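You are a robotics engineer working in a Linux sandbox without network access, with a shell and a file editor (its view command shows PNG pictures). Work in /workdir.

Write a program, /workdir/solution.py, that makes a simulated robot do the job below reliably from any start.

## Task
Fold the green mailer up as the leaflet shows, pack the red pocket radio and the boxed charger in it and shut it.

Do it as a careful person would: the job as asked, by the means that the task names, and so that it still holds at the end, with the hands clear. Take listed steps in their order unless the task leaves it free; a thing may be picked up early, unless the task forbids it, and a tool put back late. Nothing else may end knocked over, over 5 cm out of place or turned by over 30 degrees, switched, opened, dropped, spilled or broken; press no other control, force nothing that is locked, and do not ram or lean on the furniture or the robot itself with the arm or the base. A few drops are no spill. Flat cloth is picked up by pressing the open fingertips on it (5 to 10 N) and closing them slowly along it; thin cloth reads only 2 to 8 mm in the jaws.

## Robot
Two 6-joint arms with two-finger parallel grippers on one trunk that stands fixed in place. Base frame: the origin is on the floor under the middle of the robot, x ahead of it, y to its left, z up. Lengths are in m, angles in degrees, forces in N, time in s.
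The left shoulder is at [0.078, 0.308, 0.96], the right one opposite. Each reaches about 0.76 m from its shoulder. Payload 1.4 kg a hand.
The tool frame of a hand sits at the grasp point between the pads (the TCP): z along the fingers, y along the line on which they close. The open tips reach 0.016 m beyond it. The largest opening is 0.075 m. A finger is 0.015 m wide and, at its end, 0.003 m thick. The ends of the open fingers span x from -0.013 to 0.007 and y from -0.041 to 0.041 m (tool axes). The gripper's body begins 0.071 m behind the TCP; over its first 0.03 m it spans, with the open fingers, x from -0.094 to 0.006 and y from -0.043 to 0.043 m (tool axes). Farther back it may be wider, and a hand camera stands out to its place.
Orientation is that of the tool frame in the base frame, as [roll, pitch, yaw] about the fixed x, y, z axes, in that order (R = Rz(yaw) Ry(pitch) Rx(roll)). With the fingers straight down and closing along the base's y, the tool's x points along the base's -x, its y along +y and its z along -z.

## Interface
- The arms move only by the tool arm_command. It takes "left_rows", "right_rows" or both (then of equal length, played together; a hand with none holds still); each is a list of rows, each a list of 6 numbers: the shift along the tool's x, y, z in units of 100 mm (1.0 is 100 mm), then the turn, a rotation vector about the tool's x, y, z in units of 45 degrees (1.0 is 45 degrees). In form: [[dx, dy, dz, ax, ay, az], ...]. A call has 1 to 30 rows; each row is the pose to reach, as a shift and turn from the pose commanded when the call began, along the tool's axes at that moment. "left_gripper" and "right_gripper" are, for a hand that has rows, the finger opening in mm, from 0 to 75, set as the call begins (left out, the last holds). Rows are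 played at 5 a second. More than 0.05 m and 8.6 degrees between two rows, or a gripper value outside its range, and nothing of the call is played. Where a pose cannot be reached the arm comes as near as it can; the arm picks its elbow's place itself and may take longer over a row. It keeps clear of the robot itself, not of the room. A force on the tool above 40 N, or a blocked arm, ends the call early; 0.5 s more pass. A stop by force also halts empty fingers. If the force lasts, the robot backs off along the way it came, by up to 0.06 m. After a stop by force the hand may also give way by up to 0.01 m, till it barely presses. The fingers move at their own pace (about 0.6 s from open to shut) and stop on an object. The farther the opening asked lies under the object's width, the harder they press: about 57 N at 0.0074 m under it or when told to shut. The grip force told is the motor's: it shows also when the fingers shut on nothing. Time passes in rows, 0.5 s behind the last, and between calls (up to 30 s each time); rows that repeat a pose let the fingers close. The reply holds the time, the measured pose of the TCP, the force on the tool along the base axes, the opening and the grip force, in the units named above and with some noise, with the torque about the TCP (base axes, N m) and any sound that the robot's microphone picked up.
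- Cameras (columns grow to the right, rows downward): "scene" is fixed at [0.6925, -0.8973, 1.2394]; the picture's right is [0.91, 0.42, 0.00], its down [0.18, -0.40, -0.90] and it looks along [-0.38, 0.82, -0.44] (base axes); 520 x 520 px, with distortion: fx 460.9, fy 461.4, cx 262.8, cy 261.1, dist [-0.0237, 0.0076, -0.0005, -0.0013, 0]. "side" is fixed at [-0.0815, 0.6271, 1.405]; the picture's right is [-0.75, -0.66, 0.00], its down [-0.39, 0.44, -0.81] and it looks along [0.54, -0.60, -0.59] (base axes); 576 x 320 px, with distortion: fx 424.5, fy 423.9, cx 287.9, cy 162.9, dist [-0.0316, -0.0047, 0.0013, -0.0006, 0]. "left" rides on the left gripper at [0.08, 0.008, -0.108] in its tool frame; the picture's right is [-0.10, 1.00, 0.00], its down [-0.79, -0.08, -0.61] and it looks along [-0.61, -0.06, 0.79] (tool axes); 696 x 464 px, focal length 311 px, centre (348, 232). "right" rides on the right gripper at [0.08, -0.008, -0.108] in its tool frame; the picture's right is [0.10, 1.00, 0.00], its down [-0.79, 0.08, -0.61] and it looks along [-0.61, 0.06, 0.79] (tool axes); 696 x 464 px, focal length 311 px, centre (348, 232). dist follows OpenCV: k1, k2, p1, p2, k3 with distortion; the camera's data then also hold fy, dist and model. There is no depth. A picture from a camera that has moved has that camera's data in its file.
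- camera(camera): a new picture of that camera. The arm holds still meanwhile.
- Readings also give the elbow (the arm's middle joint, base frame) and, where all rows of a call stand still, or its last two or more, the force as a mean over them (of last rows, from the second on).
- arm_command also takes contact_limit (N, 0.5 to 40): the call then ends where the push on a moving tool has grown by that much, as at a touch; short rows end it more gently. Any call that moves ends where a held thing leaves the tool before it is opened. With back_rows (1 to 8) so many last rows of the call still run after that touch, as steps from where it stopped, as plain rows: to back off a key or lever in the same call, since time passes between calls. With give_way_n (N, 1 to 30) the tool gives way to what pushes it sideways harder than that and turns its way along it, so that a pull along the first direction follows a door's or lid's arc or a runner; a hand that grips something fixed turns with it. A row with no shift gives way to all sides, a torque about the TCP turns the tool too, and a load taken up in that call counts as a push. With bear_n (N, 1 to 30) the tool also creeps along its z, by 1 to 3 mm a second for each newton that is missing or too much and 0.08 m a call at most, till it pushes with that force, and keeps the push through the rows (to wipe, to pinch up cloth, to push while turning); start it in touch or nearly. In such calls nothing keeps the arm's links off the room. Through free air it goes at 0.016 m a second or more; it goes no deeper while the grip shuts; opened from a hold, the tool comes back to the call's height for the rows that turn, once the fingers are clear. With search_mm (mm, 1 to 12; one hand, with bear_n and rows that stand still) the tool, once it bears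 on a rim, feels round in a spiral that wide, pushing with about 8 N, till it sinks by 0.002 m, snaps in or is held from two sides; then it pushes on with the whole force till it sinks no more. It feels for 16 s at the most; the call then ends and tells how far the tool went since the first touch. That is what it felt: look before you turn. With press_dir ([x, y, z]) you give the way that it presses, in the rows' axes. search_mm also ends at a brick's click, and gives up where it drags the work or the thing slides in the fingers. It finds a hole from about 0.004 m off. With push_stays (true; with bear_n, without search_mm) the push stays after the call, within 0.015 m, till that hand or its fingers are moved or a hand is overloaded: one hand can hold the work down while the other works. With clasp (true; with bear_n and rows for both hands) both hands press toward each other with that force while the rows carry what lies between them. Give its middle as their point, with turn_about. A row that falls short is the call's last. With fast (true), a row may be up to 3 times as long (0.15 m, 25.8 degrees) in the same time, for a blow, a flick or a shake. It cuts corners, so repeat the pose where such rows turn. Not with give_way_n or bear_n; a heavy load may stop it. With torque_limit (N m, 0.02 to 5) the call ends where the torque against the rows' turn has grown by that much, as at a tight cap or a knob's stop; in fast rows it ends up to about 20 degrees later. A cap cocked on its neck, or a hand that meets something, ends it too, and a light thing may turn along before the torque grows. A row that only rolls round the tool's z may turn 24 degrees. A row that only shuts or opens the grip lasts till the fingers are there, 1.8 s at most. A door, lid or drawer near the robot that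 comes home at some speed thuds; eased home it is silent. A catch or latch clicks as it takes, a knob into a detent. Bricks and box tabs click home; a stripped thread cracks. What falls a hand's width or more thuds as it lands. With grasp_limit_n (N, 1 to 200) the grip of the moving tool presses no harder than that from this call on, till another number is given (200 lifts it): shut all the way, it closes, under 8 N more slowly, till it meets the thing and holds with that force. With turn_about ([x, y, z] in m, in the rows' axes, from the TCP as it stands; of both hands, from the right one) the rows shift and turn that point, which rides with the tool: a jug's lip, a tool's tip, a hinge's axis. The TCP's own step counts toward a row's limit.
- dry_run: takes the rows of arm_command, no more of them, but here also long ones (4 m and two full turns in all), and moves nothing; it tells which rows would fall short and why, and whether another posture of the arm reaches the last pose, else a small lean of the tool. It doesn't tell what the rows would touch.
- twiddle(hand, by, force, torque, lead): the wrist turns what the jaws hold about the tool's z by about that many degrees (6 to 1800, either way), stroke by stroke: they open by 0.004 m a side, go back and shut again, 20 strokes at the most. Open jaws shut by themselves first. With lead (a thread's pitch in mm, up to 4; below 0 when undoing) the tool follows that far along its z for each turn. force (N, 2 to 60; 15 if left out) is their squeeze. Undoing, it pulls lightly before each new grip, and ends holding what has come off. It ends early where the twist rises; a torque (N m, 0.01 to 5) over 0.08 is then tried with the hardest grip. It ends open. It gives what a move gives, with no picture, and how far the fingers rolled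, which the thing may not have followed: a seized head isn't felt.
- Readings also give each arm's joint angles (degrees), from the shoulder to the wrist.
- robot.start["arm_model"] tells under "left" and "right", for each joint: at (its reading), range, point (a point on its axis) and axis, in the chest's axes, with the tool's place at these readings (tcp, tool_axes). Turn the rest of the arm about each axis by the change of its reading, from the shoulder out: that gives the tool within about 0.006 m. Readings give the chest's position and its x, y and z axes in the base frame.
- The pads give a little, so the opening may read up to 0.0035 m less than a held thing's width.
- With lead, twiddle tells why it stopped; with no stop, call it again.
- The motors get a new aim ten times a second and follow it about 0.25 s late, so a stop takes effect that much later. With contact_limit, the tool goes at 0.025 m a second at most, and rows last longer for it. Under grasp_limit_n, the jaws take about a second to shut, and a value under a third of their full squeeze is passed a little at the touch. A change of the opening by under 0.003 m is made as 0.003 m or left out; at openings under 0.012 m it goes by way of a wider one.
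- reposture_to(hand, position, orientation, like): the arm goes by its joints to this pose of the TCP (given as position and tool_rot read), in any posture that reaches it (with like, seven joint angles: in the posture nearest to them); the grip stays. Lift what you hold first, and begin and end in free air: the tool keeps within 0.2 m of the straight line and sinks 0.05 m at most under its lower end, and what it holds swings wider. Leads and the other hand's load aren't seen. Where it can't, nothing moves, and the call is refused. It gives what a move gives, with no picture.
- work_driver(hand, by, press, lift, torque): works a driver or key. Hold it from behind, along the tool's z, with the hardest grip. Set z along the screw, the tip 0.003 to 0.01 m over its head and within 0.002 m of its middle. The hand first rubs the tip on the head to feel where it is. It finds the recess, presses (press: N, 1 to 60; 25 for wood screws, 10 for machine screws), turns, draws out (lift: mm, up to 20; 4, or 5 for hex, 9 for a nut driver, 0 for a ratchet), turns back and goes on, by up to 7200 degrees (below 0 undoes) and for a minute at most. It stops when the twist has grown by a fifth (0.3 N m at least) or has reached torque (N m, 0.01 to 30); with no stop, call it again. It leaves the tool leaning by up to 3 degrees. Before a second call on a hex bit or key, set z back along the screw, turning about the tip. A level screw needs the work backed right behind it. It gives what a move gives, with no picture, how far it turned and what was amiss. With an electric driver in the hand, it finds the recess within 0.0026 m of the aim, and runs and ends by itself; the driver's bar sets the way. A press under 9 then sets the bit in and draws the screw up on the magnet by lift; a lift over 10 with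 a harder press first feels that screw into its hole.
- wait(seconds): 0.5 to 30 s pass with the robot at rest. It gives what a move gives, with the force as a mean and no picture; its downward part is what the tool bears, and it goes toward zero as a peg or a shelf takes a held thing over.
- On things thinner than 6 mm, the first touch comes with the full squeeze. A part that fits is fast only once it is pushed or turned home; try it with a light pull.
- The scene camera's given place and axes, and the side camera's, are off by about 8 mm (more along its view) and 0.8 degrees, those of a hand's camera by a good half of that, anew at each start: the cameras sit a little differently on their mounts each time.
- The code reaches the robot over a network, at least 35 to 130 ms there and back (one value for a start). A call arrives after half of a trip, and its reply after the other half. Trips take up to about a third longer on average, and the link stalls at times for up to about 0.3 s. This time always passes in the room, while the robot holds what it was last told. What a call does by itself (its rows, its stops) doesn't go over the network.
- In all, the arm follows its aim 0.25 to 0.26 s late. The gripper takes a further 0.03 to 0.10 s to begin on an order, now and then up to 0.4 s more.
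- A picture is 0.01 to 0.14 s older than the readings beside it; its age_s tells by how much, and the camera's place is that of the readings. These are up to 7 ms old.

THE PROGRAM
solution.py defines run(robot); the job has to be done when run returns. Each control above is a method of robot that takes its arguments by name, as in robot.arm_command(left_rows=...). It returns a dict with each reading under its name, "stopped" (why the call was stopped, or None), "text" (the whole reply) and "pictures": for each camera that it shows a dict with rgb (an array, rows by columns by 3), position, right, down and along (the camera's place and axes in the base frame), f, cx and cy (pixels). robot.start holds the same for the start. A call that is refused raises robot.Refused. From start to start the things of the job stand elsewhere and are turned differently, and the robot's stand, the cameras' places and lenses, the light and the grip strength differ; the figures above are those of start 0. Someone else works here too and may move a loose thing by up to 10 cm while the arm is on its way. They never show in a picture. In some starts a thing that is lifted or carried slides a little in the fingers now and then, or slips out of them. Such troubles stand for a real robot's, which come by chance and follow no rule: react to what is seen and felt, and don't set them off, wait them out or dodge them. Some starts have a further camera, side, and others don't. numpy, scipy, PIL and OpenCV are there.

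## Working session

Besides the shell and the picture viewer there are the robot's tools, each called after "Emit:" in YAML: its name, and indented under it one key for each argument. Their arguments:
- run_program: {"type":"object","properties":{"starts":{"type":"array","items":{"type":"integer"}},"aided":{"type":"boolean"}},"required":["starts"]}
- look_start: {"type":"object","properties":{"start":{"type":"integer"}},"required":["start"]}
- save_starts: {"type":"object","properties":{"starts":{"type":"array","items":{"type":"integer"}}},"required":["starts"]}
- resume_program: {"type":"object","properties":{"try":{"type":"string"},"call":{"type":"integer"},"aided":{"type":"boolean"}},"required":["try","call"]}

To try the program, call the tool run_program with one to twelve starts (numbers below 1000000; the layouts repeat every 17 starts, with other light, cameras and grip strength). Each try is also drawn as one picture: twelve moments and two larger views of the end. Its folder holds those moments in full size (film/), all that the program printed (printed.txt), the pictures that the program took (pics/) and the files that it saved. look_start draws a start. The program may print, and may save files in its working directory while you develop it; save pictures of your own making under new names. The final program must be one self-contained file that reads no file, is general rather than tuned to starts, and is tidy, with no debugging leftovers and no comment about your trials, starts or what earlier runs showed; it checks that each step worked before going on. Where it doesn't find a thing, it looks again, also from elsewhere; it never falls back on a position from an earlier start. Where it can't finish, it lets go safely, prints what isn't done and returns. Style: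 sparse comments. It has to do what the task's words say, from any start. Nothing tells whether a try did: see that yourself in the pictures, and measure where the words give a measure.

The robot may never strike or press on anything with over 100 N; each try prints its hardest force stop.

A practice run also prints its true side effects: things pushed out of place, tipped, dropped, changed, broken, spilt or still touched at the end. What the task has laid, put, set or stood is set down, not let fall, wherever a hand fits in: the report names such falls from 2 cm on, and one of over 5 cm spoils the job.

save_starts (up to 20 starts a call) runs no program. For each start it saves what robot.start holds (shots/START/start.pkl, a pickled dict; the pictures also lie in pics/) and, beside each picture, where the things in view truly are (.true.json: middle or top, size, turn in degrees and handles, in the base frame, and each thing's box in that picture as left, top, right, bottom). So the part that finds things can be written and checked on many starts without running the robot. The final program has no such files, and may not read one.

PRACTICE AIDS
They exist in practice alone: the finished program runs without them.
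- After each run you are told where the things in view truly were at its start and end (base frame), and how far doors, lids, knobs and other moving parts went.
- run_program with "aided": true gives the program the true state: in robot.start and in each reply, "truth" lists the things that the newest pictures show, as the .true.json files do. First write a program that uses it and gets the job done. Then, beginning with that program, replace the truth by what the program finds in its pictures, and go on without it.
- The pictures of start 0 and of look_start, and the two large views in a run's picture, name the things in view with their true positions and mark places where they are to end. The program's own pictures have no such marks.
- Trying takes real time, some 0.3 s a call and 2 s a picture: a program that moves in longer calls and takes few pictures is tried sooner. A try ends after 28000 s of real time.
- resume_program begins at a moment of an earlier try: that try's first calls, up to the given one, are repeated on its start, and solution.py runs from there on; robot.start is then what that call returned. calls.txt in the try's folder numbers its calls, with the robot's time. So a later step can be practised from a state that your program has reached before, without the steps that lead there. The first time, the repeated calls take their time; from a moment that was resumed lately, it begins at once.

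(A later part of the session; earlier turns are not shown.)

```bash
cd /workdir && ls && wc -l src/*.py && cat dev.sh final.sh && cat src/shut.py
```

```text
__pycache__
build.sh
chk.sh
dev.sh
dry.py
dup.py
final.sh
lay.py
lib.py
mont.py
old
opt.py
pics
pics.py
reh.py
reh2.py
runs
shots
solution.py
src
src_080
src_081
start0
t1.py
t10.py
t11.py
t12.py
t13.py
t14.py
t15.py
t16.py
t17.py
t18.py
t19.py
t2.py
t20.py
t21.py
t22.py
t23.py
t24.py
t25.py
t26.py
t27.py
t28.py
t29.py
t3.py
t30.py
t31.py
t4.py
t40.py
t41.py
t42.py
t43.py
t44.py
t45.py
t46.py
t47.py
t48.py
t49.py
t5.py
t50.py
t51.py
t52.py
t53.py
t54.py
t6.py
t7.py
t8.py
t9.py
tmp
   202 src/arm.py
   122 src/calib.py
    86 src/card.py
   214 src/devx.py
   251 src/job.py
   146 src/kin.py
    24 src/main.py
   185 src/scene.py
   233 src/see.py
   302 src/setting.py
   178 src/shut.py
   211 src/steps.py
   103 src/walls.py
    20 src/x1.py
    23 src/x10.py
     7 src/x11.py
     5 src/x12.py
    15 src/x13.py
    31 src/x2.py
    58 src/x3.py
    29 src/x4.py
    15 src/x5.py
    13 src/x6.py
    11 src/x7.py
    10 src/x8.py
    18 src/x9.py
    11 src/y1.py
    10 src/y2.py
    11 src/y3.py
  2544 total
#!/bin/bash
# dev.sh FIRST LAST [checkpoint] [extra file]: development build
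cd /workdir; cat src/{kin,card,arm,see,scene,calib,job,setting,walls,steps,shut,main,devx}.py > solution.py
echo "FIRST, LAST, RESUME = $1, $2, '$3'" >> solution.py; [ -n "$4" ] && cat src/$4.py >> solution.py; python3 -m py_compile solution.py
python3 dup.py
#!/bin/bash
cd /workdir; cat src/{kin,card,arm,see,scene,calib,job,setting,walls,steps,shut,main}.py | grep -v '#D$' > solution.py; python3 -m py_compile solution.py; wc solution.py
python3 dup.py


PINCH = 38


def upright(hand, tilt):
    """Tool axes that close across the lid, tilted in from this hand's side, the camera outermost."""
    return sided(hand, 180, tilt, 0)


class Shutting(Folding):
    def stow(self, level, tilt):
        """Set the held item down in the box, its underside at a level; the hand leans away from the lid."""
        hand, item, _ = self.held
        s, R = -SIDE[hand], turn((1, 0, 0), 11) @ upright(hand, tilt)
        spot = vec(-s * 10, 9, level + item.size[2] - GRIP_DEPTH + item.size[1] * 0.095)
        over = lambda height: spot + height * turn((1, 0, 0), 11)[:, 2]
        beside = self.at(upright(hand, tilt), s * 200, -25, 45)
        here = self.arms[hand].aim()
        abreast = [pose(beside[:3, :3], (x, here[1, 3] - s * out, here[2, 3])) for out in (0, 0.07) for x in (beside[0, 3], here[0, 3])]
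        for way in (self.route(hand, beside, [abreast[:1], abreast[2:3], abreast[:1:-1]], 0.025), [self.at(R, s * 185, -35, 100), self.at(R, -s * 10, -20, 100)]):
            self.rig.move({hand: way}, speed=0.025)
            if self.has_dropped():
                self.rig.move({hand: self.at(R, s * 185, -35, 120)}, {hand: 75}, grasp_limit_n=200)
                return
        lead = self.sweep(hand, [(R, over(height), np.zeros(3)) for height in (65, 50, 25, 8, -1)])
        item.place, self.held = self.mailer.place @ pose(p=mm(*spot[:2], 0)), None
        self.rig.move({}, {hand: item.size[1] + 5}, rest=2)
        self.rig.move({hand: [self.at(R, *(over(height) + lead * (1, 1, 0))) for height in (12, 30, 70)]}, speed=0.008)
        self.rig.move({hand: [self.at(R, 0, -35, 100), self.at(R, s * 70, -35, 115)]}, {hand: 75}, rest=1, grasp_limit_n=200)

    def bring(self, item, level):
        self.travel(PARKED, 75)
        while (grasp := self.pick_up(item))[1] not in PLAIN_TILTS:
            self.put_aside(np.linalg.norm(GRID - self.mailer.place[:3, 3], axis=-1) < 0.22)
        self.stow(level, grasp[1])

    def in_box(self, item, level):
        """Whether the item is seen in the box; if not, it is sought on the table."""
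        self.check_place()
        views, below = [self.rig.look(hand) for hand in HANDS], apply(self.mailer.place, mm(0, 0, level))
        log(self, f'{item.name} in box {item.best_match(views, below, 0.06)[0]:.2f}')  #D
        if item.best_match(views, below, 0.06)[0] < item.SHADED:
            self.travel(PARKED)
            if item.best_match(views + self.views_of(below + 0.05 * UP, 3), below, 0.06)[0] < item.SHADED:
                self.travel(PARKED)
                self.seek(item)
                return False
        item.place = self.mailer.place
        return True

    def pack(self):
        self.mailer = self.mailer.changed({'front': 90, 'back': 90})
        self.work_at(on_table(max(0.368, self.table.near + 0.045), -0.03, -90))
        level = CARD
        for item in self.items:
            self.contents.append(level + item.size[2])
            self.repeat(lambda: self.bring(item, level), lambda: self.in_box(item, level), f'the {item.name} does not get into the mailer', 4)
            level += item.size[2]

    def tuck_grip(self, hand, lid, tuck, down=0.0):
        point, _ = self.spot('tuck', {'back': 90, 'lid': lid, 'tuck': tuck}, -SIDE[hand] * 5, 224)
        return self.leaning(hand, turn((1, 0, 0), max(0, lid + tuck)) @ upright(hand, 20), point, -down * UP)

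    def over_tuck(self, T):
        T = backed(T, 0.055)
        return about(apply(T, TIP), self.mailer.place[:3, 0], 12) @ T

    def hold_tuck(self, hand):
        folds = self.mailer.folds
        T = self.tuck_grip(hand, folds['lid'] + folds['back'] - 90, folds['tuck'])
        over = self.over_tuck(T)
        front = pose(p=self.mailer.place[:3, :3] @ mm(-SIDE[hand] * 20, -70, 0)) @ over
        self.rig.move({hand: [front, over]}, {hand: 50}, grasp_limit_n=200)
        self.rig.move({hand: T}, speed=0.012, rest=1)
        self.clamp(hand, 40)
        self.rig.move({hand: self.tuck_grip(hand, -4, 4, 7)}, speed=0.008, rest=1)

    def leave_tuck(self, hand, tuck):
        T = self.tuck_grip(hand, 0, tuck)
        self.rig.move({hand: T}, speed=0.01, spin=5, rest=1)
        self.rig.move({}, {hand: 30}, rest=2, grasp_limit_n=200)
        over = self.over_tuck(T)
        self.rig.move({hand: [over, pose(p=self.mailer.place[:3, :3] @ mm(-SIDE[hand] * 50, -60 * (tuck < 30), 0)) @ over]}, speed=0.02)

    def wing(self, hand):
        s, name = -SIDE[hand], f'{hand} wing'

        def step(angle, force):
            toward = np.interp(angle, (0, 60, 110, 165), (175, 165, 140, 120) if hand == 'right' else (158, 155, 140, 120))
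            point, normal = self.spot(name, {'back': 90, 'lid': -4, name: angle}, s * 119, 166)
            return sided(hand, toward, 55, toward + 90), point - 7 * normal, force * normal

        aside = pose(p=self.mailer.place[:3, :3] @ mm(s * 50, -10, 10))
        first = self.leaning(hand, *step(-25, 0))
        self.rig.move({hand: [pose(p=self.mailer.place[:3, :3] @ mm(0, -90, 0)) @ aside @ first, aside @ first, first]}, {hand: 0})
        self.sweep(hand, [step(*a) for a in ((0, 2), (20, 4), (40, 3.5), (65, 3), (90, 3), (115, 3), (140, 3.8), (160, 4.5), (169, 5), (171, 5))])
        self.mailer = self.mailer.changed({name: 89})
        back = [self.leaning(hand, *step(angle, 0)) for angle in (140, 115, 90, 65)]
        self.rig.move({hand: back + [pose(p=self.mailer.place[:3, :3] @ mm(s * 60, -50, 10)) @ back[-1]]}, speed=0.02)

    def fold_tuck(self, hand):
        self.rig.move({hand: [self.tuck_grip(hand, -5, angle, 5) for angle in range(12, 83, 10)]}, speed=0.008, spin=4, rest=2)
        self.rig.move({hand: [self.tuck_grip(hand, -5, angle, 3) for angle in (70, 55)]}, speed=0.008, spin=4)
        self.mailer = self.mailer.changed({'tuck': 42})
        self.leave_tuck(hand, 40)

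    def lead_pad(self, side, steps):
        """Lead the left hand's nearer (-1) or farther (1) fingertip through steps of lean, place, force and opening."""
        lead = np.zeros(3)
        for lean, point, force, opening in steps:
            R = turn((1, 0, 0), lean) @ upright('left', 20)
            tip = pad(opening, side * np.sign(R[1, 1]))
            self.rig.move({'left': self.leaning('left', R, point + lead, force, tip)}, {'left': opening}, speed=0.008, spin=4, rest=1, grasp_limit_n=15)
            watch(self, f'lean{lean:.0f} w{opening:.0f}/{self.rig.width("left"):.1f} grip{self.rig.reply["left_finger_force"]:.1f} err{(self.tip_at("left", tip) - point).round()}')  #D
            lead = np.clip(lead + 0.6 * (point - self.tip_at('left', tip)), -8, 8)

    def on_tuck(self, lid, tuck, bend=0.0, lower=0.0):
        """The step astride the tuck's crease in which the nearer fingertip exerts these moments (N mm) on tuck and lid."""
        point, normal = self.spot('tuck', {'back': 90, 'lid': lid, 'tuck': tuck}, 0, 209.3 + PINCH)
        sin, cos = np.sin(np.radians(tuck)), np.cos(np.radians(tuck))
        force = bend / PINCH * normal + (lower - bend - 100 * cos * bend / PINCH) / (100 * sin) * np.cross(normal, (1, 0, 0))
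        lean = max(np.interp(tuck, (38, 77), (12, 0)), lid + tuck / 2 - 90)
        opening = (PINCH * sin + CARD) / np.cos(np.radians(lid - lean)) + np.interp(tuck, (38, 92, 118), (22, 8, 0))
        return lean, point - np.interp(tuck, (38, 90), (5, 3)) * normal, force, min(75, opening)

    def on_lid(self, lid, lean, opening, down):
        point, normal = self.spot('lid', {'back': 90, 'lid': lid}, 0, 209.3 - PINCH)
        return lean, point - 3 * normal, -down * UP, opening

    def shut(self):
        """Pinch the tuck toward the lid, lower both till the tuck is behind the front wall, and press the lid home."""
        self.retire(*HANDS)
        lid, tuck = self.mailer.folds['lid'], self.mailer.folds['tuck']
        lean, point, _, opening = self.on_tuck(lid, max(10, tuck - 25))
        R = turn((1, 0, 0), lean) @ upright('left', 20)
        first = self.at(R, *point, pad(opening, -np.sign(R[1, 1])))
        self.rig.move({'left': [pose(p=self.mailer.place[:3, :3] @ mm(-110, -20, 5)) @ first, first]}, {'left': opening})
        steps = []
        for angle in np.linspace(tuck, 118, 7):
            sunk = max(lid, np.interp(angle, (38, 48, 62, 92, 106, 118), (1, 8, 11, 13, 16, 26)))
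            steps.append(self.on_tuck(sunk, angle, np.interp(angle - tuck, (0, 45), (30, 190)), min(290, 20 * (sunk - lid))))
        for angle in np.linspace(max(lid, 30), 68, 5):
            lean, point, _, opening = self.on_tuck(angle, 127)
            steps.append((lean, point, 290 / (point[1] - 51.4) * UP, opening))
        self.lead_pad(-1, steps)
        self.lead_pad(1, [self.on_lid(*step) for step in ((70, 22, 40, 6), (73, 8, 50, 6), (81, 0, 62, 7), (90, 0, 62, 8), (92, 0, 62, 8))])
        self.unpin('left', 0.05)
        self.mailer = self.mailer.changed(dict.fromkeys(('back', 'left wing', 'right wing'), 90))
        self.retire(*HANDS)

    def fold_wing(self, hand):
        """The other hand holds the lid by its tuck, and folds that after the second wing."""
        self.retire(*HANDS)
        self.hold_tuck(other(hand))
        self.wing(hand)
        if hand == 'left':
            self.leave_tuck('right', 0)
        else:
            self.fold_tuck('left')

    def flaps_reach(self, least):
        self.check_place(doubts={'lid': 5, 'tuck': 10} | dict.fromkeys(least, 20), view=self.lid_view)
        return all(self.mailer.folds[name] >= angle for name, angle in least.items())

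    def fold_flaps(self):
        self.flaps_reach({})
        self.repeat(lambda: self.fold_wing('left'), lambda: self.flaps_reach({'left wing': 76}), 'the left wing does not stay folded')
        self.repeat(lambda: self.fold_wing('right'), lambda: self.flaps_reach({'right wing': 76, 'tuck': 22}),
                    'the right wing and the tuck do not stay folded')

    def is_shut(self):
        self.overlook({'lid': 5, 'tuck': 6}, self.lid_view, [{'lid': lid, 'tuck': tuck} for lid, tuck in ((90, 90), (50, 58), (30, 60), (8, 50))])
        return self.mailer.folds['lid'] > 76

    def shut_lid(self):
        self.repeat(self.shut, self.is_shut, 'the lid does not shut', 4)
        self.travel(PARKED)
```

```bash
cd /workdir && cat src/main.py src/job.py
```

```text
def stages(job):
    return [('finding the things', job.look_around), ('clearing room', job.clear_table), ('placing the blank', job.set_up),
            ('the front and back walls', job.stand_walls), ('the ears', job.fold_ears),
            ('the left side wall', lambda: job.lock_side('left')), ('the right side wall', lambda: job.lock_side('right')),
            ('packing', job.pack), ('the wings and the tuck', job.fold_flaps), ('shutting the lid', job.shut_lid)]


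def run(robot):
    job = Shutting(robot)
    todo = stages(job)
    try:
        while todo:
            todo[0][1]()
            todo.pop(0)
    except (Trouble, robot.Refused) as trouble:
        print(f'Stopped: {trouble}. Not done: {", ".join(name for name, _ in todo)}.')
        try:
            if job.held:
                job.set_down()
            job.withdraw()
        except (Trouble, robot.Refused) as trouble:
            print(f'The hands could not be drawn clear: {trouble}.')


def bearing_from(hand, point):
    return np.degrees(np.arctan2(point[1] - 0.3 * SIDE[hand], point[0] - 0.06))


def with_tip(R, point, tip=TIP):
    return pose(R, point - R @ tip)


def raised(T, height):
    return pose(p=height * UP) @ T


def hovering(hand, point, z):
    toward = bearing_from(hand, point)
    return with_tip(slanted(toward, 24, toward + 180), vec(*point[:2], z))


def pad(opening, side):
    """End of one finger's pad, in tool axes."""
    return mm(1, side * opening / 2, 16)


class Job:
    def __init__(self, robot):
        self.rig = Rig(robot)
        self.arms = self.rig.arms
        self.mailer = self.table = self.held = None
        self.stand = Stand(3, 3, 0)
        self.items, self.contents = job_items(), []

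    def room(self, hand, poses):
        """The least clearance at these poses: from the joints' ends, the robot's beam, the stand and upright card."""
        card = self.mailer.rim()
        card, least = card[card[:, 2] > TABLE + 0.025], 1.0
        for T in poses:
            least = min(least, 0.005 * self.arms[hand].slack(T))
            if least < 0:
                break
            pts = apply(T, HULL_POINTS)
            x, _, z = np.vstack([pts, apply(self.arms[hand].reading_for(T), HULL_POINTS)]).T
            beam = np.maximum(x - 0.14, np.abs(z - 0.885) - 0.045)
            inside = (apply(inv(T), card) @ HULL_PLANES[:, :3].T + HULL_PLANES[:, 3]).max(1)
            least = min(least, beam.min(), self.stand.clearance(pts).min(), inside.min(initial=1))
        return least

    def way(self, hand, A, B):
        """Poses on the straight line from A to B that turn as the joints would."""
        arm = self.arms[hand]
        q0, q1 = (inverse(hand, arm.reading_for(arm.leant_in(T))) for T in (A, B))
        return [pose(arm.true(forward(hand, q0 + s * (q1 - q0))[0])[:3, :3], A[:3, 3] + s * (B[:3, 3] - A[:3, 3]))
                for s in np.linspace(0, 1, 7)[1:-1]] + [B]

    def route(self, hand, T, detours=None, enough=0.01):
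        """The straight way to a pose, or else the detour with most room."""
        here = self.arms[hand].aim()
        best = self.way(hand, here, T)
        score = lambda poses: min(enough, self.room(hand, poses[:-1]))
        for vias in detours or [[pose(p=(0.06, 0, 0.02)) @ best[2]], [raised(best[2], 0.08)], [PARKED[hand]],
                                *([hovering(hand, P[:3, 3], z) for P in (here, T)] for z in (0.92, 0.99))]:
            if score(best) < enough and min(map(self.arms[hand].slack, vias)) > 2:
                best = max(best, [P for A, B in zip([here, *vias], [*vias, T]) for P in self.way(hand, A, B)], key=score)
        if score(best) < 0.3 * enough: log(self, f'TIGHT route {hand} {score(best):.3f}')  #D
        return best

    def travel(self, goals, opening=None):
        grips = None if opening is None else dict.fromkeys(goals, opening)
        self.rig.move({hand: self.route(hand, T) for hand, T in goals.items()}, grips, speed=0.04, spin=7.5, rest=2)
        astray = [hand for hand in goals if self.arms[hand].lag() > 1.4]
        if astray: log(self, f'ASTRAY {astray} {[self.arms[h].lag() for h in astray]}')  #D
        self.rig.mend(astray, astray)

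    def at(self, R, x, y, z, tip=TIP):
        """Tool pose from axes and a fingertip's place (mm) in the mailer's frame."""
        return self.mailer.place @ with_tip(R, mm(x, y, z), tip)

    def leaning(self, hand, R, point, force, tip=TIP):
        return self.arms[hand].pushing(self.at(R, *point, tip), self.mailer.place[:3, :3] @ force, tip)

    def tip_at(self, hand, tip=TIP):
        return 1000 * apply(inv(self.mailer.place) @ self.arms[hand].true(), tip)

    def pin(self, hand, R, x, y, force=12.0, opening=0, above=90):
        """Hold the card down on the table."""
        self.rig.move({hand: self.at(R, x, y, above)}, {hand: opening})
        self.rig.move({hand: [self.at(R, x, y, 10), self.at(R, x, y, 3), self.at(R, x, y, 0),
                              self.leaning(hand, R, (x, y, CARD), -force * UP)]}, speed=0.02, spin=4, rest=1)

    def unpin(self, hand, height=0.08):
        T = self.arms[hand].true()
        self.rig.move({hand: [T, raised(T, 0.008), raised(T, height)]}, speed=0.02, spin=4)

    def drag(self, tracks, force=6.0):
        """Press each hand's shut fingertips on something and draw it along a track of poses."""
        down, along, ends = {}, {}, {}
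        for hand, poses in tracks.items():
            arm, track = self.arms[hand], np.array([apply(T, TIP) for T in poses])
            ways = [d / (np.linalg.norm(d) + 0.0005) for d in np.gradient(track, axis=0)]
            down[hand] = [raised(poses[0], h) for h in (0.01, 0.002, -0.001)] + [arm.pushing(poses[0], -force * UP)]
            along[hand] = [arm.pushing(T, force * (0.55 * way - UP)) for T, way in zip(poses, ways)]
            ends[hand] = track[-1] + 0.005 * ways[-1]
        self.travel({hand: raised(poses[0], 0.08) for hand, poses in tracks.items()}, 0)
        self.rig.move(down, speed=0.02, spin=4, rest=1)
        self.rig.move(along, speed=0.02, spin=4, rest=1)
        short = {hand: np.clip((end - apply(self.arms[hand].true(), TIP)) * (1, 1, 0), -0.025, 0.025) for hand, end in ends.items()}
        self.rig.move({hand: pose(p=short[hand]) @ along[hand][-1] for hand in tracks}, speed=0.01, rest=1)
        ends = {hand: self.arms[hand].true() for hand in tracks}
        self.rig.move({hand: [T, raised(T, 0.008), raised(T, 0.09)] for hand, T in ends.items()}, speed=0.02, spin=4)

    def withdraw(self):
        """Let go of the card and back both hands out along their fingers."""
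        self.rig.move({}, {hand: min(75, self.rig.width(hand) + 20) for hand in HANDS}, rest=3, grasp_limit_n=200)
        for hand, arm in self.arms.items():
            T = arm.true()
            back = raised(T @ pose(p=mm(0, 0, -35)), 0.003)
            way = [T, back, raised(back, max(0.0, TABLE + 0.13 - back[2, 3]))]
            self.rig.move({hand: [W for W in way if arm.slack(W) > 0] or [T]}, speed=0.015, spin=4)

    def lift_edge(self, hand, arc, reach, R, stages):
        """Swing a flat flap up by the grip of a finger pad on its edge; a stage is an angle, a push inward and one upward."""
        tip, inward = pad(46, np.sign(R[:, 1] @ arc.out(0))), -arc.out(0)
        start, level = arc.point(0, reach + 10) * (1, 1, 0), inward * inward
        for _ in range(4):
            self.rig.move({hand: self.at(R, *(start + 40 * UP), tip)}, {hand: 46})
            self.rig.move({hand: [self.at(R, *(start + 5 * UP), tip), self.leaning(hand, R, start, -3 * UP, tip)]}, speed=0.015, rest=1)
            line = start * (1 - level) + self.tip_at(hand, tip)[2] * UP
            for push in (2.0, 3.2, 4.4, 7.2, 10):
                here = line + level * self.tip_at(hand, tip)
                if (arc.origin - here) @ inward < reach - 10:
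                    break
                self.rig.move({hand: self.leaning(hand, R, here + inward, push * inward - 2 * UP, tip)}, speed=0.005, rest=1)
                log(self, f'push {push} floor {line[2]:.1f} {self.tip_at(hand, tip)} other {self.tip_at(hand, tip * (1, -1, 1))[2]:.1f}')  #D
            here = self.tip_at(hand, tip)
            radius = (arc.origin - here) @ inward
            way = [(here + radius * (inward + arc.out(angle)), push * inward + lift * UP) for angle, push, lift in stages]
            if abs(radius - reach) < 7:
                self.rig.move({hand: [self.leaning(hand, R, *step, tip) for step in way]}, speed=0.004, rest=1)
            slip = (self.tip_at(hand, tip) - way[-1][0]) @ inward
            log(self, f'lift r{radius:.0f} slip{slip:.0f}')  #D
            T = self.arms[hand].true()
            self.rig.move({hand: [T, pose(p=self.mailer.place[:3, :3] @ (0.005 * UP - 0.03 * inward)) @ T]})
            if abs(radius - reach) < 7 and slip < 12:
                return
        raise Mishap('a flap could not be lifted')

    def sweep(self, hand, steps, tip=TIP):
        """Lead a fingertip through steps of axes, place and force, making up for its lag."""
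        lead = np.zeros(3)
        for R, point, force in steps:
            self.rig.move({hand: self.leaning(hand, R, point + lead, force, tip)}, speed=0.008, rest=1)
            lead = np.clip(lead + 0.8 * (point - self.tip_at(hand, tip)), -20, 20)
        return lead

    def spot(self, panel, folds, x, y):
        """A point of a folded panel (mm) and the normal of its inner face, in the mailer's frame."""
        T = self.mailer.changed(folds, np.eye(4)).frames()[panel]
        return 1000 * apply(T, mm(x, y, 0)), T[:3, 2]

    def observe(self, doubts=None, guesses=({},)):
        """Update the mailer's place and creases from the hands' cameras; tells whether they fit the pictures."""
        if 'DRY' in globals(): return True  #D
        doubts = {name: 3 for name, angle in self.mailer.folds.items() if angle} | (doubts or {})
        views = [self.rig.look(hand) for hand in HANDS]
        contents = [apply(self.mailer.place, vec((-62, -24, z), (56, -24, z), (56, 42, z), (-62, 42, z)) / 1000) for z in self.contents]
        sighting = Sighting(views, self.mailer, self.stand.sides(0.03) + contents)
        mailer = min((refine(sighting.search(self.mailer.changed(guess), doubts), views, doubts) for guess in guesses), key=sighting.mismatch)
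        fits = sighting.mismatch(mailer) < 0.15
        seen(self, mailer, doubts, sighting, views)  #D
        if fits:
            self.mailer = mailer
        return fits

    def box_view(self, hand, farther, middle=(0, -20, 30)):
        """A pose from which the camera sees the mailer, clear of the robot's chest."""
        target = apply(self.mailer.place, mm(*middle)) + (0, SIDE[hand] * (0.08 + farther), 0)
        ways = [bearing_from(hand, target) - SIDE[hand] * swing for swing in (0, 25, 50)]
        poses = [viewing(target - back * heading(toward), slanted(toward, 12, toward + 180), distance + farther)
                 for back in (0, 0.05, 0.1, 0.18) for toward in ways for distance in (0.3, 0.36, 0.42)]
        return max(poses, key=lambda T: min(0.015, self.room(hand, [T]), apply(T, CAMERA)[0] - 0.1))

    def blank_view(self, hand, farther):
        return self.box_view(hand, farther, (0, 35, 0))

    def flank_view(self, hand, farther):
        R = self.mailer.place[:3, :3] @ sided(hand, 180, 12, 0)
        return viewing(apply(self.mailer.place, mm(-SIDE[hand] * 105, -8, 25)), R, 0.3 + farther)

    def lid_view(self, hand, farther):
        target = apply(self.mailer.place, mm(0, 25, 85))
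        toward = bearing_from(hand, target) - 10 * SIDE[hand]
        return viewing(target, slanted(toward, 32, toward + 180), 0.37 + farther) @ about(CAMERA, (0, 1, 0), -9)

    def overlook(self, doubts=None, view=None, guesses=({},)):
        """Look at the mailer from both sides."""
        for farther in (0, 0.06, 0.03):
            self.attempt(lambda: self.travel({hand: (view or self.box_view)(hand, farther) for hand in HANDS}, 75))
            if self.observe(doubts, guesses):
                return
            doubts = dict.fromkeys(list(PANELS)[1:], 15)
        raise Trouble('the mailer is not seen in the shape that it should have')

    def clamp(self, hand, force):
        self.rig.move({}, {hand: 0}, rest=5, grasp_limit_n=force)
        if not 1.1 < self.rig.width(hand) < 7:
            raise Mishap('the fingers missed the card')

    def attempt(self, step):
        try:
            step()
        except Mishap as mishap:
            log(self, f'MISHAP {str(mishap)[:70]}')  #D
            self.withdraw()

    def repeat(self, step, check, what, tries=3):
        """Do a step till a check finds it done."""
        for _ in range(tries):
            self.attempt(step)
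            if check():
                return
            log(self, 'AGAIN ' + what)  #D
        raise Trouble(what)


def sided(hand, toward, tilt, camera):
    """Tool axes given for the right hand, mirrored for the left."""
    return slanted(toward, tilt, camera) if hand == 'right' else slanted(180 - toward, tilt, 180 - camera)


def other(hand):
    return 'left' if hand == 'right' else 'right'


class Arc:
    """The swing of a flap about its crease, in the mailer's frame (mm)."""

    def __init__(self, x, y, outward):
        self.origin, self.outward, self.inward = vec(x, y, CARD / 2), outward, outward + 180

    def out(self, angle):
        return np.cos(np.radians(angle)) * heading(self.outward) + np.sin(np.radians(angle)) * UP

    def up(self, angle):
        return self.out(angle + 90)

    def point(self, angle, reach):
        return self.origin + reach * self.out(angle)

    def push(self, R, angle, reach, force=0.0):
        """The step that puts the shut fingertips on the flap's outer face."""
        return R, self.point(angle, reach) - (CARD / 2 + 3) * self.up(angle) * min(1, angle / 30), force * self.up(angle)
```

```bash
cd /workdir && cat src/devx.py src/y3.py
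```

```text
# ---------------- development only
import os, pickle, time, sys, types
def pickles():
    if __name__ != '__main__':
        m = types.ModuleType(__name__); m.__dict__.update(globals()); sys.modules[__name__] = m
np.set_printoptions(suppress=True, precision=1, linewidth=200)
class Spy:
    def __init__(s, robot):
        pickles(); s.r = robot; s.start = robot.start; s.Refused = robot.Refused; s.n = 0; s.truth = {}; s.log = []; s.fresh = []; s.note(robot.start); s.fresh = []
    def note(s, r):
        s.both = s.fresh + (r.get('truth') or []); s.fresh = r.get('truth') or []
        for t in s.fresh: s.truth[t['name'].replace('green mailer ', '')] = t
    def __getattr__(s, name):
        if name.startswith('__'): raise AttributeError(name)
        f = getattr(s.r, name)
        def call(**kw):
            r = f(**kw); s.n += 1
            if name == 'camera': s.note(r)
            if r.get('stopped'):
                open('log.txt', 'a').write(f'#{s.n} STOP {r["stopped"][:100]}\n')
                if 'left the tool' not in r['stopped']: print(f'  #{s.n} STOP', r['stopped'][:100])
            for l in r['text'].split('\n'):
                if any(w in l for w in ('sound', 'hear', 'short', 'near', 'click', 'micro')):
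                    open('log.txt', 'a').write(f'#{s.n} {l[:200]}\n')
                    if 'click' not in l and 'meet the robot' not in l: print(f'  #{s.n}', l[:110])
            return r
        return call
def show(rig, tag=''):
    o = []
    for t in rig.robot.fresh:
        n = t['name']
        if n == 'green mailer': o.append(f"M{t['centre']} y{t['yaw']} t{t['tilt']}")
        elif 'moves' in t and abs(t['now']) > 0.6 and not (getattr(rig, 'brief', 0) and any(w in n for w in (' ear', 'wall'))): o.append(''.join(w[0] for w in n.split()[2:]) + (n.split()[2][1] if len(n.split()) == 3 else '') + f"={t['now']:.0f}")
    print(f'  #{rig.robot.n}', tag, ' '.join(o))
def peek(rig, tag='', cam='scene'):
    v = rig.look(cam); show(rig, tag); t = [t for t in rig.robot.fresh if t['name'] == 'green mailer']; job = globals().get('JOB')
    if t and job and getattr(rig, 'watch', True) and np.hypot(*(t[0]['centre'][:2] - job.mailer.place[:2, 3])) > 0.007: print('MOVED'); raise SystemExit
    return v
def save(job, name):
    spy = job.rig.robot; job.rig.robot = None; rep = job.rig.reply; job.rig.reply = {k: v for k, v in rep.items() if k != 'pictures'}
    pickle.dump((job, spy.n), open(f'ck_{name}.pkl', 'wb')); job.rig.robot = spy
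    log(job, f'ck {name} call {spy.n}')
def load(robot, path):
    pickles()
    job, n = pickle.load(open('/workdir/runs/' + path, 'rb')); job.rig.robot = Spy(robot); job.rig.robot.n = n; globals()['JOB'] = job
    for a in job.arms.values(): a.__dict__.setdefault('unsettled', False)
    if not hasattr(job, 'contents'): job.contents = [20.7, 37.7] if n > 400 and gap(job.items[1].place, job.mailer.place)[0] < 0.05 else []
    for a, b in zip(job.items, job_items()): a.top, a.parts = b.top, b.parts
    return job
BALLS = np.array([(0, 0, 8, 8), (-8, 0, -20, 19), (-18, 0, -45, 27), (-55, 0, -58, 27), (-20, 0, -86, 43), (-68, 0, -86, 43), (-44, 0, -130, 36), (-44, 0, -170, 38), (-44, 0, -210, 38), (45, 0, -110, 22), (88, 0, -117, 29)]) / 1000
def cloud(w):
    P = []
    for z in np.arange(-71, -4, 6.):
        x0 = np.interp(z, [-71, -60, 16], [-90, -80, -5]); t = np.interp(z, [-60, -20, 0, 16], [26, 10, 5.5, 3])
        for s in (1, -1):
            P += [(x, s * (w / 2 + y), z) for x in np.linspace(x0, 7, 5) for y in (0, t)]
    P += [(x, y, z) for x in np.linspace(-94, 6, 7) for y in np.linspace(-43, 43, 6) for z in (-71, -86, -101)]
    P += [(-44 + 32 * np.cos(a), 32 * np.sin(a), z) for a in np.arange(0, 6.2, .7) for z in np.arange(-110, -200, -15)]
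    P += [(x, y, z) for x in (20, 40) for y in (-15, 15) for z in (-100, -125)]
    P += [(x, y, z) for x in (62, 85, 106) for y in (-24, 0, 24) for z in (-96, -118, -140)]
    return np.array(P) / 1000
def _cyl(c, a, r, t0, t1):
    a = vec(*a); u = unit(np.cross(a, (0.3, 0.5, 0.8))); v = np.cross(a, u)
    return [vec(*c) + t * a + k * r * (np.cos(b) * u + np.sin(b) * v) for t in np.linspace(t0, t1, max(2, int((t1 - t0) / 14))) for b in np.arange(0, 6.2, .45) for k in ((1, .5) if t in (t0, t1) else (1,))]
L4 = np.array(_cyl((399, 0, 324), (0, 0, 1), 33, 30, 88) + _cyl((325, 0, 324), (0, 1, 0), 34, -38, 38) + _cyl((365, 0, 324), (0, 1, 0), 22, -38, 38)) / 1000
L3 = np.array(_cyl((325, 0, 324), unit((-245, 0, -60)), 32, 20, 250)) / 1000
def body(h, T, w):
    """points of the hand and wrist, for a commanded or true tool pose"""
    q = inverse(h, T); P = [apply(T, cloud(w))]
    if q is not None:
        F = np.eye(4); o = vec(0, 0.3 * SIDE[h], 0.96)
        for j, ((p, a), d) in enumerate(zip(joint_lines(h)[:4], q - HOME)):
            F = F @ about(p, a, d)
            if j == 2: P.append(apply(F, L3 + o))
        P.append(apply(F, L4 + o))
    return np.vstack(P)
def card_gap(m, pts):
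    out = {}
    for n, T in m.frames().items():
        q = apply(inv(T), pts); near = np.abs(q[:, 2]) < 0.03; c = (CORNERS[n][:, :2] * 1000).astype(np.float32)
        d = [np.hypot(max(0, -cv2.pointPolygonTest(c, (float(p[0] * 1000), float(p[1] * 1000)), True)), p[2] * 1000) for p in q[near]]
        if d: out[n] = min(d) - 1.35
    return out
LEAFLET = [0.528, 0.13]
def leaflet_gap(P, foot=None):
    x0, y0 = foot or LEAFLET; z = P[:, 2] - TABLE
    front = (x0 - P[:, 0]) * 0.808 + z * 0.589
    return 1000 * np.linalg.norm(np.maximum(np.c_[front, y0 - P[:, 1], z - 0.27], 0), axis=1).min()
class Fake:
    """offline stand-in that goes where it is told, and reports tight spots"""
    Refused = RuntimeError
    def __init__(s, job):
        s.job = job; s.start = job.rig.reply; s.T = {h: job.arms[h].sent for h in HANDS}; s.n = 0; s.fresh = []; s.truth = {}
    def reply(s):
        r = dict(s.start); r['stopped'] = None; r['text'] = ''
        for h in HANDS:
            r[h + '_position'] = s.T[h][:3, 3]; r[h + '_tool_rot'] = Rot.from_matrix(s.T[h][:3, :3]).as_euler('xyz', degrees=True); r[h + '_grip_width'] = s.job.arms[h].opening / 1000
        return r
    def arm_command(s, **kw):
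        s.n += 1; B = dict(s.T); worst = {}; who = sys._getframe(3).f_code.co_name; who2 = sys._getframe(4).f_code.co_name
        def low(k, v, lim):
            if v < lim: worst[k] = min(worst.get(k, 1e9), round(float(v)))
        for i in range(len(kw.get('left_rows') or kw['right_rows'])):
            true = {}
            for h in HANDS:
                a = s.job.arms[h]
                if h + '_rows' in kw:
                    r = np.array(kw[h + '_rows'][i]); T = B[h] @ pose(Rot.from_rotvec(np.radians(45 * r[3:])).as_matrix(), r[:3] / 10)
                    d, g = gap(s.T[h], T); k = 3 if kw.get('fast') else 1
                    if d > 0.05 * k or g > 8.6 * k: print('ROW TOO LONG', s.n, h, d, g)
                    s.__dict__.setdefault('rec', []).append((s.n, h, T, a.opening, s.job.mailer.changed()))
                    s.T[h] = T; low(h[0] + 'joint', margin(h, T), 4)
                T = a.true(s.T[h]); tip = apply(T, TIP)[2] - TABLE
                if tip < 0: T = raised(T, -tip)
                true[h] = T; P = body(h, T, a.opening)
                if h + '_rows' in kw:
                    if tip > -0.004: low(h[0] + 'table', (P[P[:, 2] > -1][120:, 2].min() - TABLE) * 1000, 8)
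                    Q = body(h, s.T[h], a.opening); m = (Q[:, 2] > .83) & (Q[:, 2] < .94)
                    if m.any(): low(h[0] + 'beam', (Q[m, 0].min() - .13) * 1000, 20)
                    low(h[0] + 'leaflet', leaflet_gap(P), 25)
                    if (getattr(s, 'card', 0) or who in ('travel', 'retire', 'stand_off')) and tip > -0.004:
                        for n, v in card_gap(s.job.mailer, P).items(): low(h[0] + ':' + n, v, 4)
            from scipy.spatial import cKDTree
            cl, cr = (body(h, s.T[h], s.job.arms[h].opening) for h in HANDS)
            dd, ii = cKDTree(cl).query(cr); j = dd.argmin()
            if dd[j] * 1000 < min(20, worst.get('hands', 99)): worst['where'] = (i, (apply(inv(s.T['left']), cl[ii[j]]) * 1000).round().tolist(), (apply(inv(s.T['right']), cr[j]) * 1000).round().tolist())
            low('hands', dd[j] * 1000, 20)
        if worst: print(f'  #{s.n} {who}<{who2}', worst)
        return s.reply()
    def wait(s, **kw): s.n += 1; return s.reply()
def offline(job):
    job.rig.robot = Fake(job); job.rig.look = lambda c: None
    return job
def tips(job, tag='', hand=None, tip=None):
    for h in ([hand] if hand else HANDS):
        t = TIP if tip is None else tip; a = job.arms[h]; Mi = inv(job.mailer.place); r = job.rig.reply
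        p = job.tip_at(h, t); w = 1000 * apply(Mi @ a.true(a.wanted), t)
        print(f'  #{job.rig.robot.n} {tag} {h[0]}', p, 'lag', w - p, 'F', Mi[:3, :3] @ np.array(r.get(h + '_mean force', r[h + '_force'])), 'w', round(r[h + '_grip_width'] * 1000))
def polar(job, hand, arc):
    p = job.tip_at(hand) - arc.origin; u = p @ arc.out(0)
    tips(job, f'r{np.hypot(u, p[2]):.0f} a{np.degrees(np.arctan2(p[2], u)):.0f}', hand)
LONG = {'front': 'front wall', 'back': 'back wall', 'tuck': 'tuck flap'}
def truth_name(c):
    return LONG.get(c) or c.replace('outer', 'outer wall').replace('inner', 'inner wall').replace('top', 'wall top').replace('wing', 'lid wing')
LOG = []
def log(job, text, loud=False):
    n = getattr(job.rig.robot, 'n', 0); open('log.txt', 'a').write(f'#{n} {text}\n')
    if loud or text.split()[0].isupper() and not text.startswith(('SEEN', 'TIGHT')): print(f'#{n}', text)
def seen(job, m, creases, sighting, views):
    tr = getattr(job.rig.robot, 'truth', {}); t = tr.get('green mailer'); now = {x['name'].replace('green mailer ', '') for x in job.rig.robot.both}
    err = t and (1000 * (m.place[:2, 3] - t['centre'][:2])).round().tolist() + [round(wrap(yaw_of(m.place) - t['yaw']))]
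    d = 1000 * (m.place[:2, 3] - job.mailer.place[:2, 3])
    log(job, f'SEEN {(m.place[:2, 3] * 1000).round()} {yaw_of(m.place):.0f} moved {d.round()} {wrap(yaw_of(m.place) - yaw_of(job.mailer.place)):.0f} mis {sighting.mismatch(job.mailer):.3f}>{sighting.mismatch(m):.3f} err {err} ' +
        ' '.join(f"{''.join(w[0] for w in c.split())}={m.folds[c]:.0f}/{tr[truth_name(c)]['now'] if truth_name(c) in now else -99:.0f}" for c in creases if creases[c] > 3 or not t))
    pickle.dump(([(v.camera, v.pose) for v in views], job.mailer, m, creases, job.stand, {c: tr.get(truth_name(c), {}).get('now') for c in PANELS}), open(f'seen_{job.rig.robot.n}.pkl', 'wb'))
def report(job, views=None):
    t = job.rig.robot.truth.get('green mailer'); m = job.mailer; c = job.calibration
    job.off = t and m.place[:2, 3] - t['centre'][:2]
    log(job, f'cal {(m.place[:2, 3] * 1000).round()} {yaw_of(m.place):.0f} err {t and (1000 * job.off, round(wrap(yaw_of(m.place) - t["yaw"]), 1))} rms {np.sqrt(np.mean(c.fit.fun[40:] ** 2)):.2f} n {len(c.sights)}')
    if views: log(job, f'table {np.round([job.table.near, job.table.far, job.table.right, job.table.left], 2).tolist()} stand {job.stand.place[:2, 3].round(3).tolist()} {yaw_of(job.stand.place):.0f} A {job.first[:2, 3].round(3).tolist()} W {job.turning[1]:.2f}')
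def report_item(job, item):
    t = job.rig.robot.truth.get({'radio': 'red pocket radio', 'charger': 'boxed charger'}[item.name]); P = item.place
    log(job, f'{item.name} {(P[:2, 3] * 1000).round()} {yaw_of(P):.0f} {item.scores} err {t and ((1000 * (P[:2, 3] - job.off - t["centre"][:2])).round(), round(wrap(yaw_of(P) - t["yaw"])), t["centre"][2], t.get("tilt"))}')
def tab(job, hand, tag=''):
    t = job.rig.robot.truth
    if not t: return log(job, f'{tag} w{job.rig.width(hand):.1f} clicks {job.rig.clicks}')
    job.rig.look(hand); a = [t[truth_name(f'{hand} {p}')]['now'] for p in ('outer', 'top', 'inner')]; c = np.radians(np.cumsum(a)); L = vec(58.1, 6.8, 58.9)
    log(job, f'{tag} {a} tab X{93.2 + L @ np.cos(c):.2f} z{1.35 + L @ np.sin(c):.2f} w{job.rig.width(hand):.1f} clicks {job.rig.clicks} f{t["front wall"]["now"]} b{t["back wall"]["now"]} {job.tip_at(hand)}')
def watch(job, tag=''):
    if 'DRY' in globals() or not job.rig.robot.truth: return
    job.rig.robot.camera(camera='scene'); job.rig.robot.camera(camera='left'); t = job.rig.robot.truth; now = {x['name'].replace('green mailer ', '') for x in job.rig.robot.both}
    g = lambda n: round(t[n]['now']) if n in now else None
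    log(job, f"w {tag} lid {g('lid')} tuck {g('tuck flap')} box {(1000 * np.array(t['green mailer']['centre'][:2])).round() if 'green mailer' in now else None} r{job.tip_at('right')[1:].round()}")
def trace(rig, rows):
    if 'DRY' in globals(): return
    o = []
    for h in rows:
        a = rig.arms[h]; q, w = inverse(h, a.read), inverse(h, a.wanted); r = rig.reply
        o.append(f"{h[0]} n{len(rows[h])} tip{(1000 * apply(a.true(), TIP)).round().astype(int).tolist()} dq{None if q is None or w is None else (q - w).round(1).tolist()} F{np.round(r.get(h + '_mean force', r[h + '_force'])).astype(int).tolist()} w{1000 * r[h + '_grip_width']:.0f}")
    if 'left' in rows and 'JOB' in globals():
        near = min(JOB.stand.clearance(body('left', rig.arms['left'].true(T), 40)[::3]).min() for T in rows['left'][::-2])
        if near < 0.008: log(JOB, f'near stand {near * 1000:.0f} {sys._getframe(3).f_code.co_name}<{sys._getframe(4).f_code.co_name}')
    f = sys._getframe(3); names = []
    while f and len(names) < 3: names.append(f.f_code.co_name); f = f.f_back
    open('trace.txt', 'a').write(f"#{rig.robot.n} {'<'.join(names)} {' | '.join(o)}\n")
    open('texts.txt', 'a').write(f"#{rig.robot.n} {rig.reply['text'][:400]!r}\n")
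def stage(job, name):
    if 'DRY' not in globals(): save(job, name)
def run(robot):
    import traceback
    global FIRST, LAST
    if RESUME:
        pickles(); path = min(RESUME.split(','), key=lambda c: abs(pickle.load(open('/workdir/runs/' + c, 'rb'))[0].rig.reply['time'] - robot.start['time']))
        job = load(robot, path); name = path.split('ck_')[1][:-4]; print('from', path)
        if FIRST < 0:
            first = int(name) if name.isdigit() else {'left_bent': 5, 'right_bent': 6}[name]; FIRST, LAST = first, first + LAST
            if 'bent' in name:
                ls = Folding.lock_side
                def once(job, hand):
                    Folding.lock_side = ls; clicks = job.rig.clicks
                    job.repeat(lambda: job.lock(hand), lambda: job.locked(hand, clicks), f'the {hand} side wall does not lock', 1)
                Folding.lock_side = once
    else: job = globals()['JOB'] = Shutting(Spy(robot))
    t0 = time.time()
    try:
        for k, (name, do) in list(enumerate(stages(job)))[FIRST:LAST + 1]:
            log(job, f'--- {name} t{time.time() - t0:.0f}'); do(); job.calibration.views = []; save(job, str(k + 1))
        print('DONE', job.rig.robot.n, round(time.time() - t0))
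    except (Trouble, robot.Refused) as e:
        log(job, f'TROUBLE in {name}: {e}')
    except Exception:
        log(job, 'CRASH ' + traceback.format_exc()[-600:])
def shut_lid(job):
    LP = Shutting.lead_pad
    def spoil(s, side, steps):
        if side < 0:
            LP(s, side, steps[:11]); s.rig.move({}, {'left': 75}, rest=2); s.unpin('left', 0.09)
        else:
            s.rig.move({"left": s.at(upright("left", 20), 0, 35, 175)}, {"left": 0}); LP(s, 1, [s.on_lid(l, 0, 0, d) for l, d in ((20, 0), (35, 3), (50, 6), (65, 6), (80, 7), (88, 8))])
    Shutting.lead_pad = spoil; job.shut(); Shutting.lead_pad = LP
    job.is_shut()
    job.repeat(job.shut, job.is_shut, 'the lid does not shut', 2)
Shutting.shut_lid = shut_lid
```

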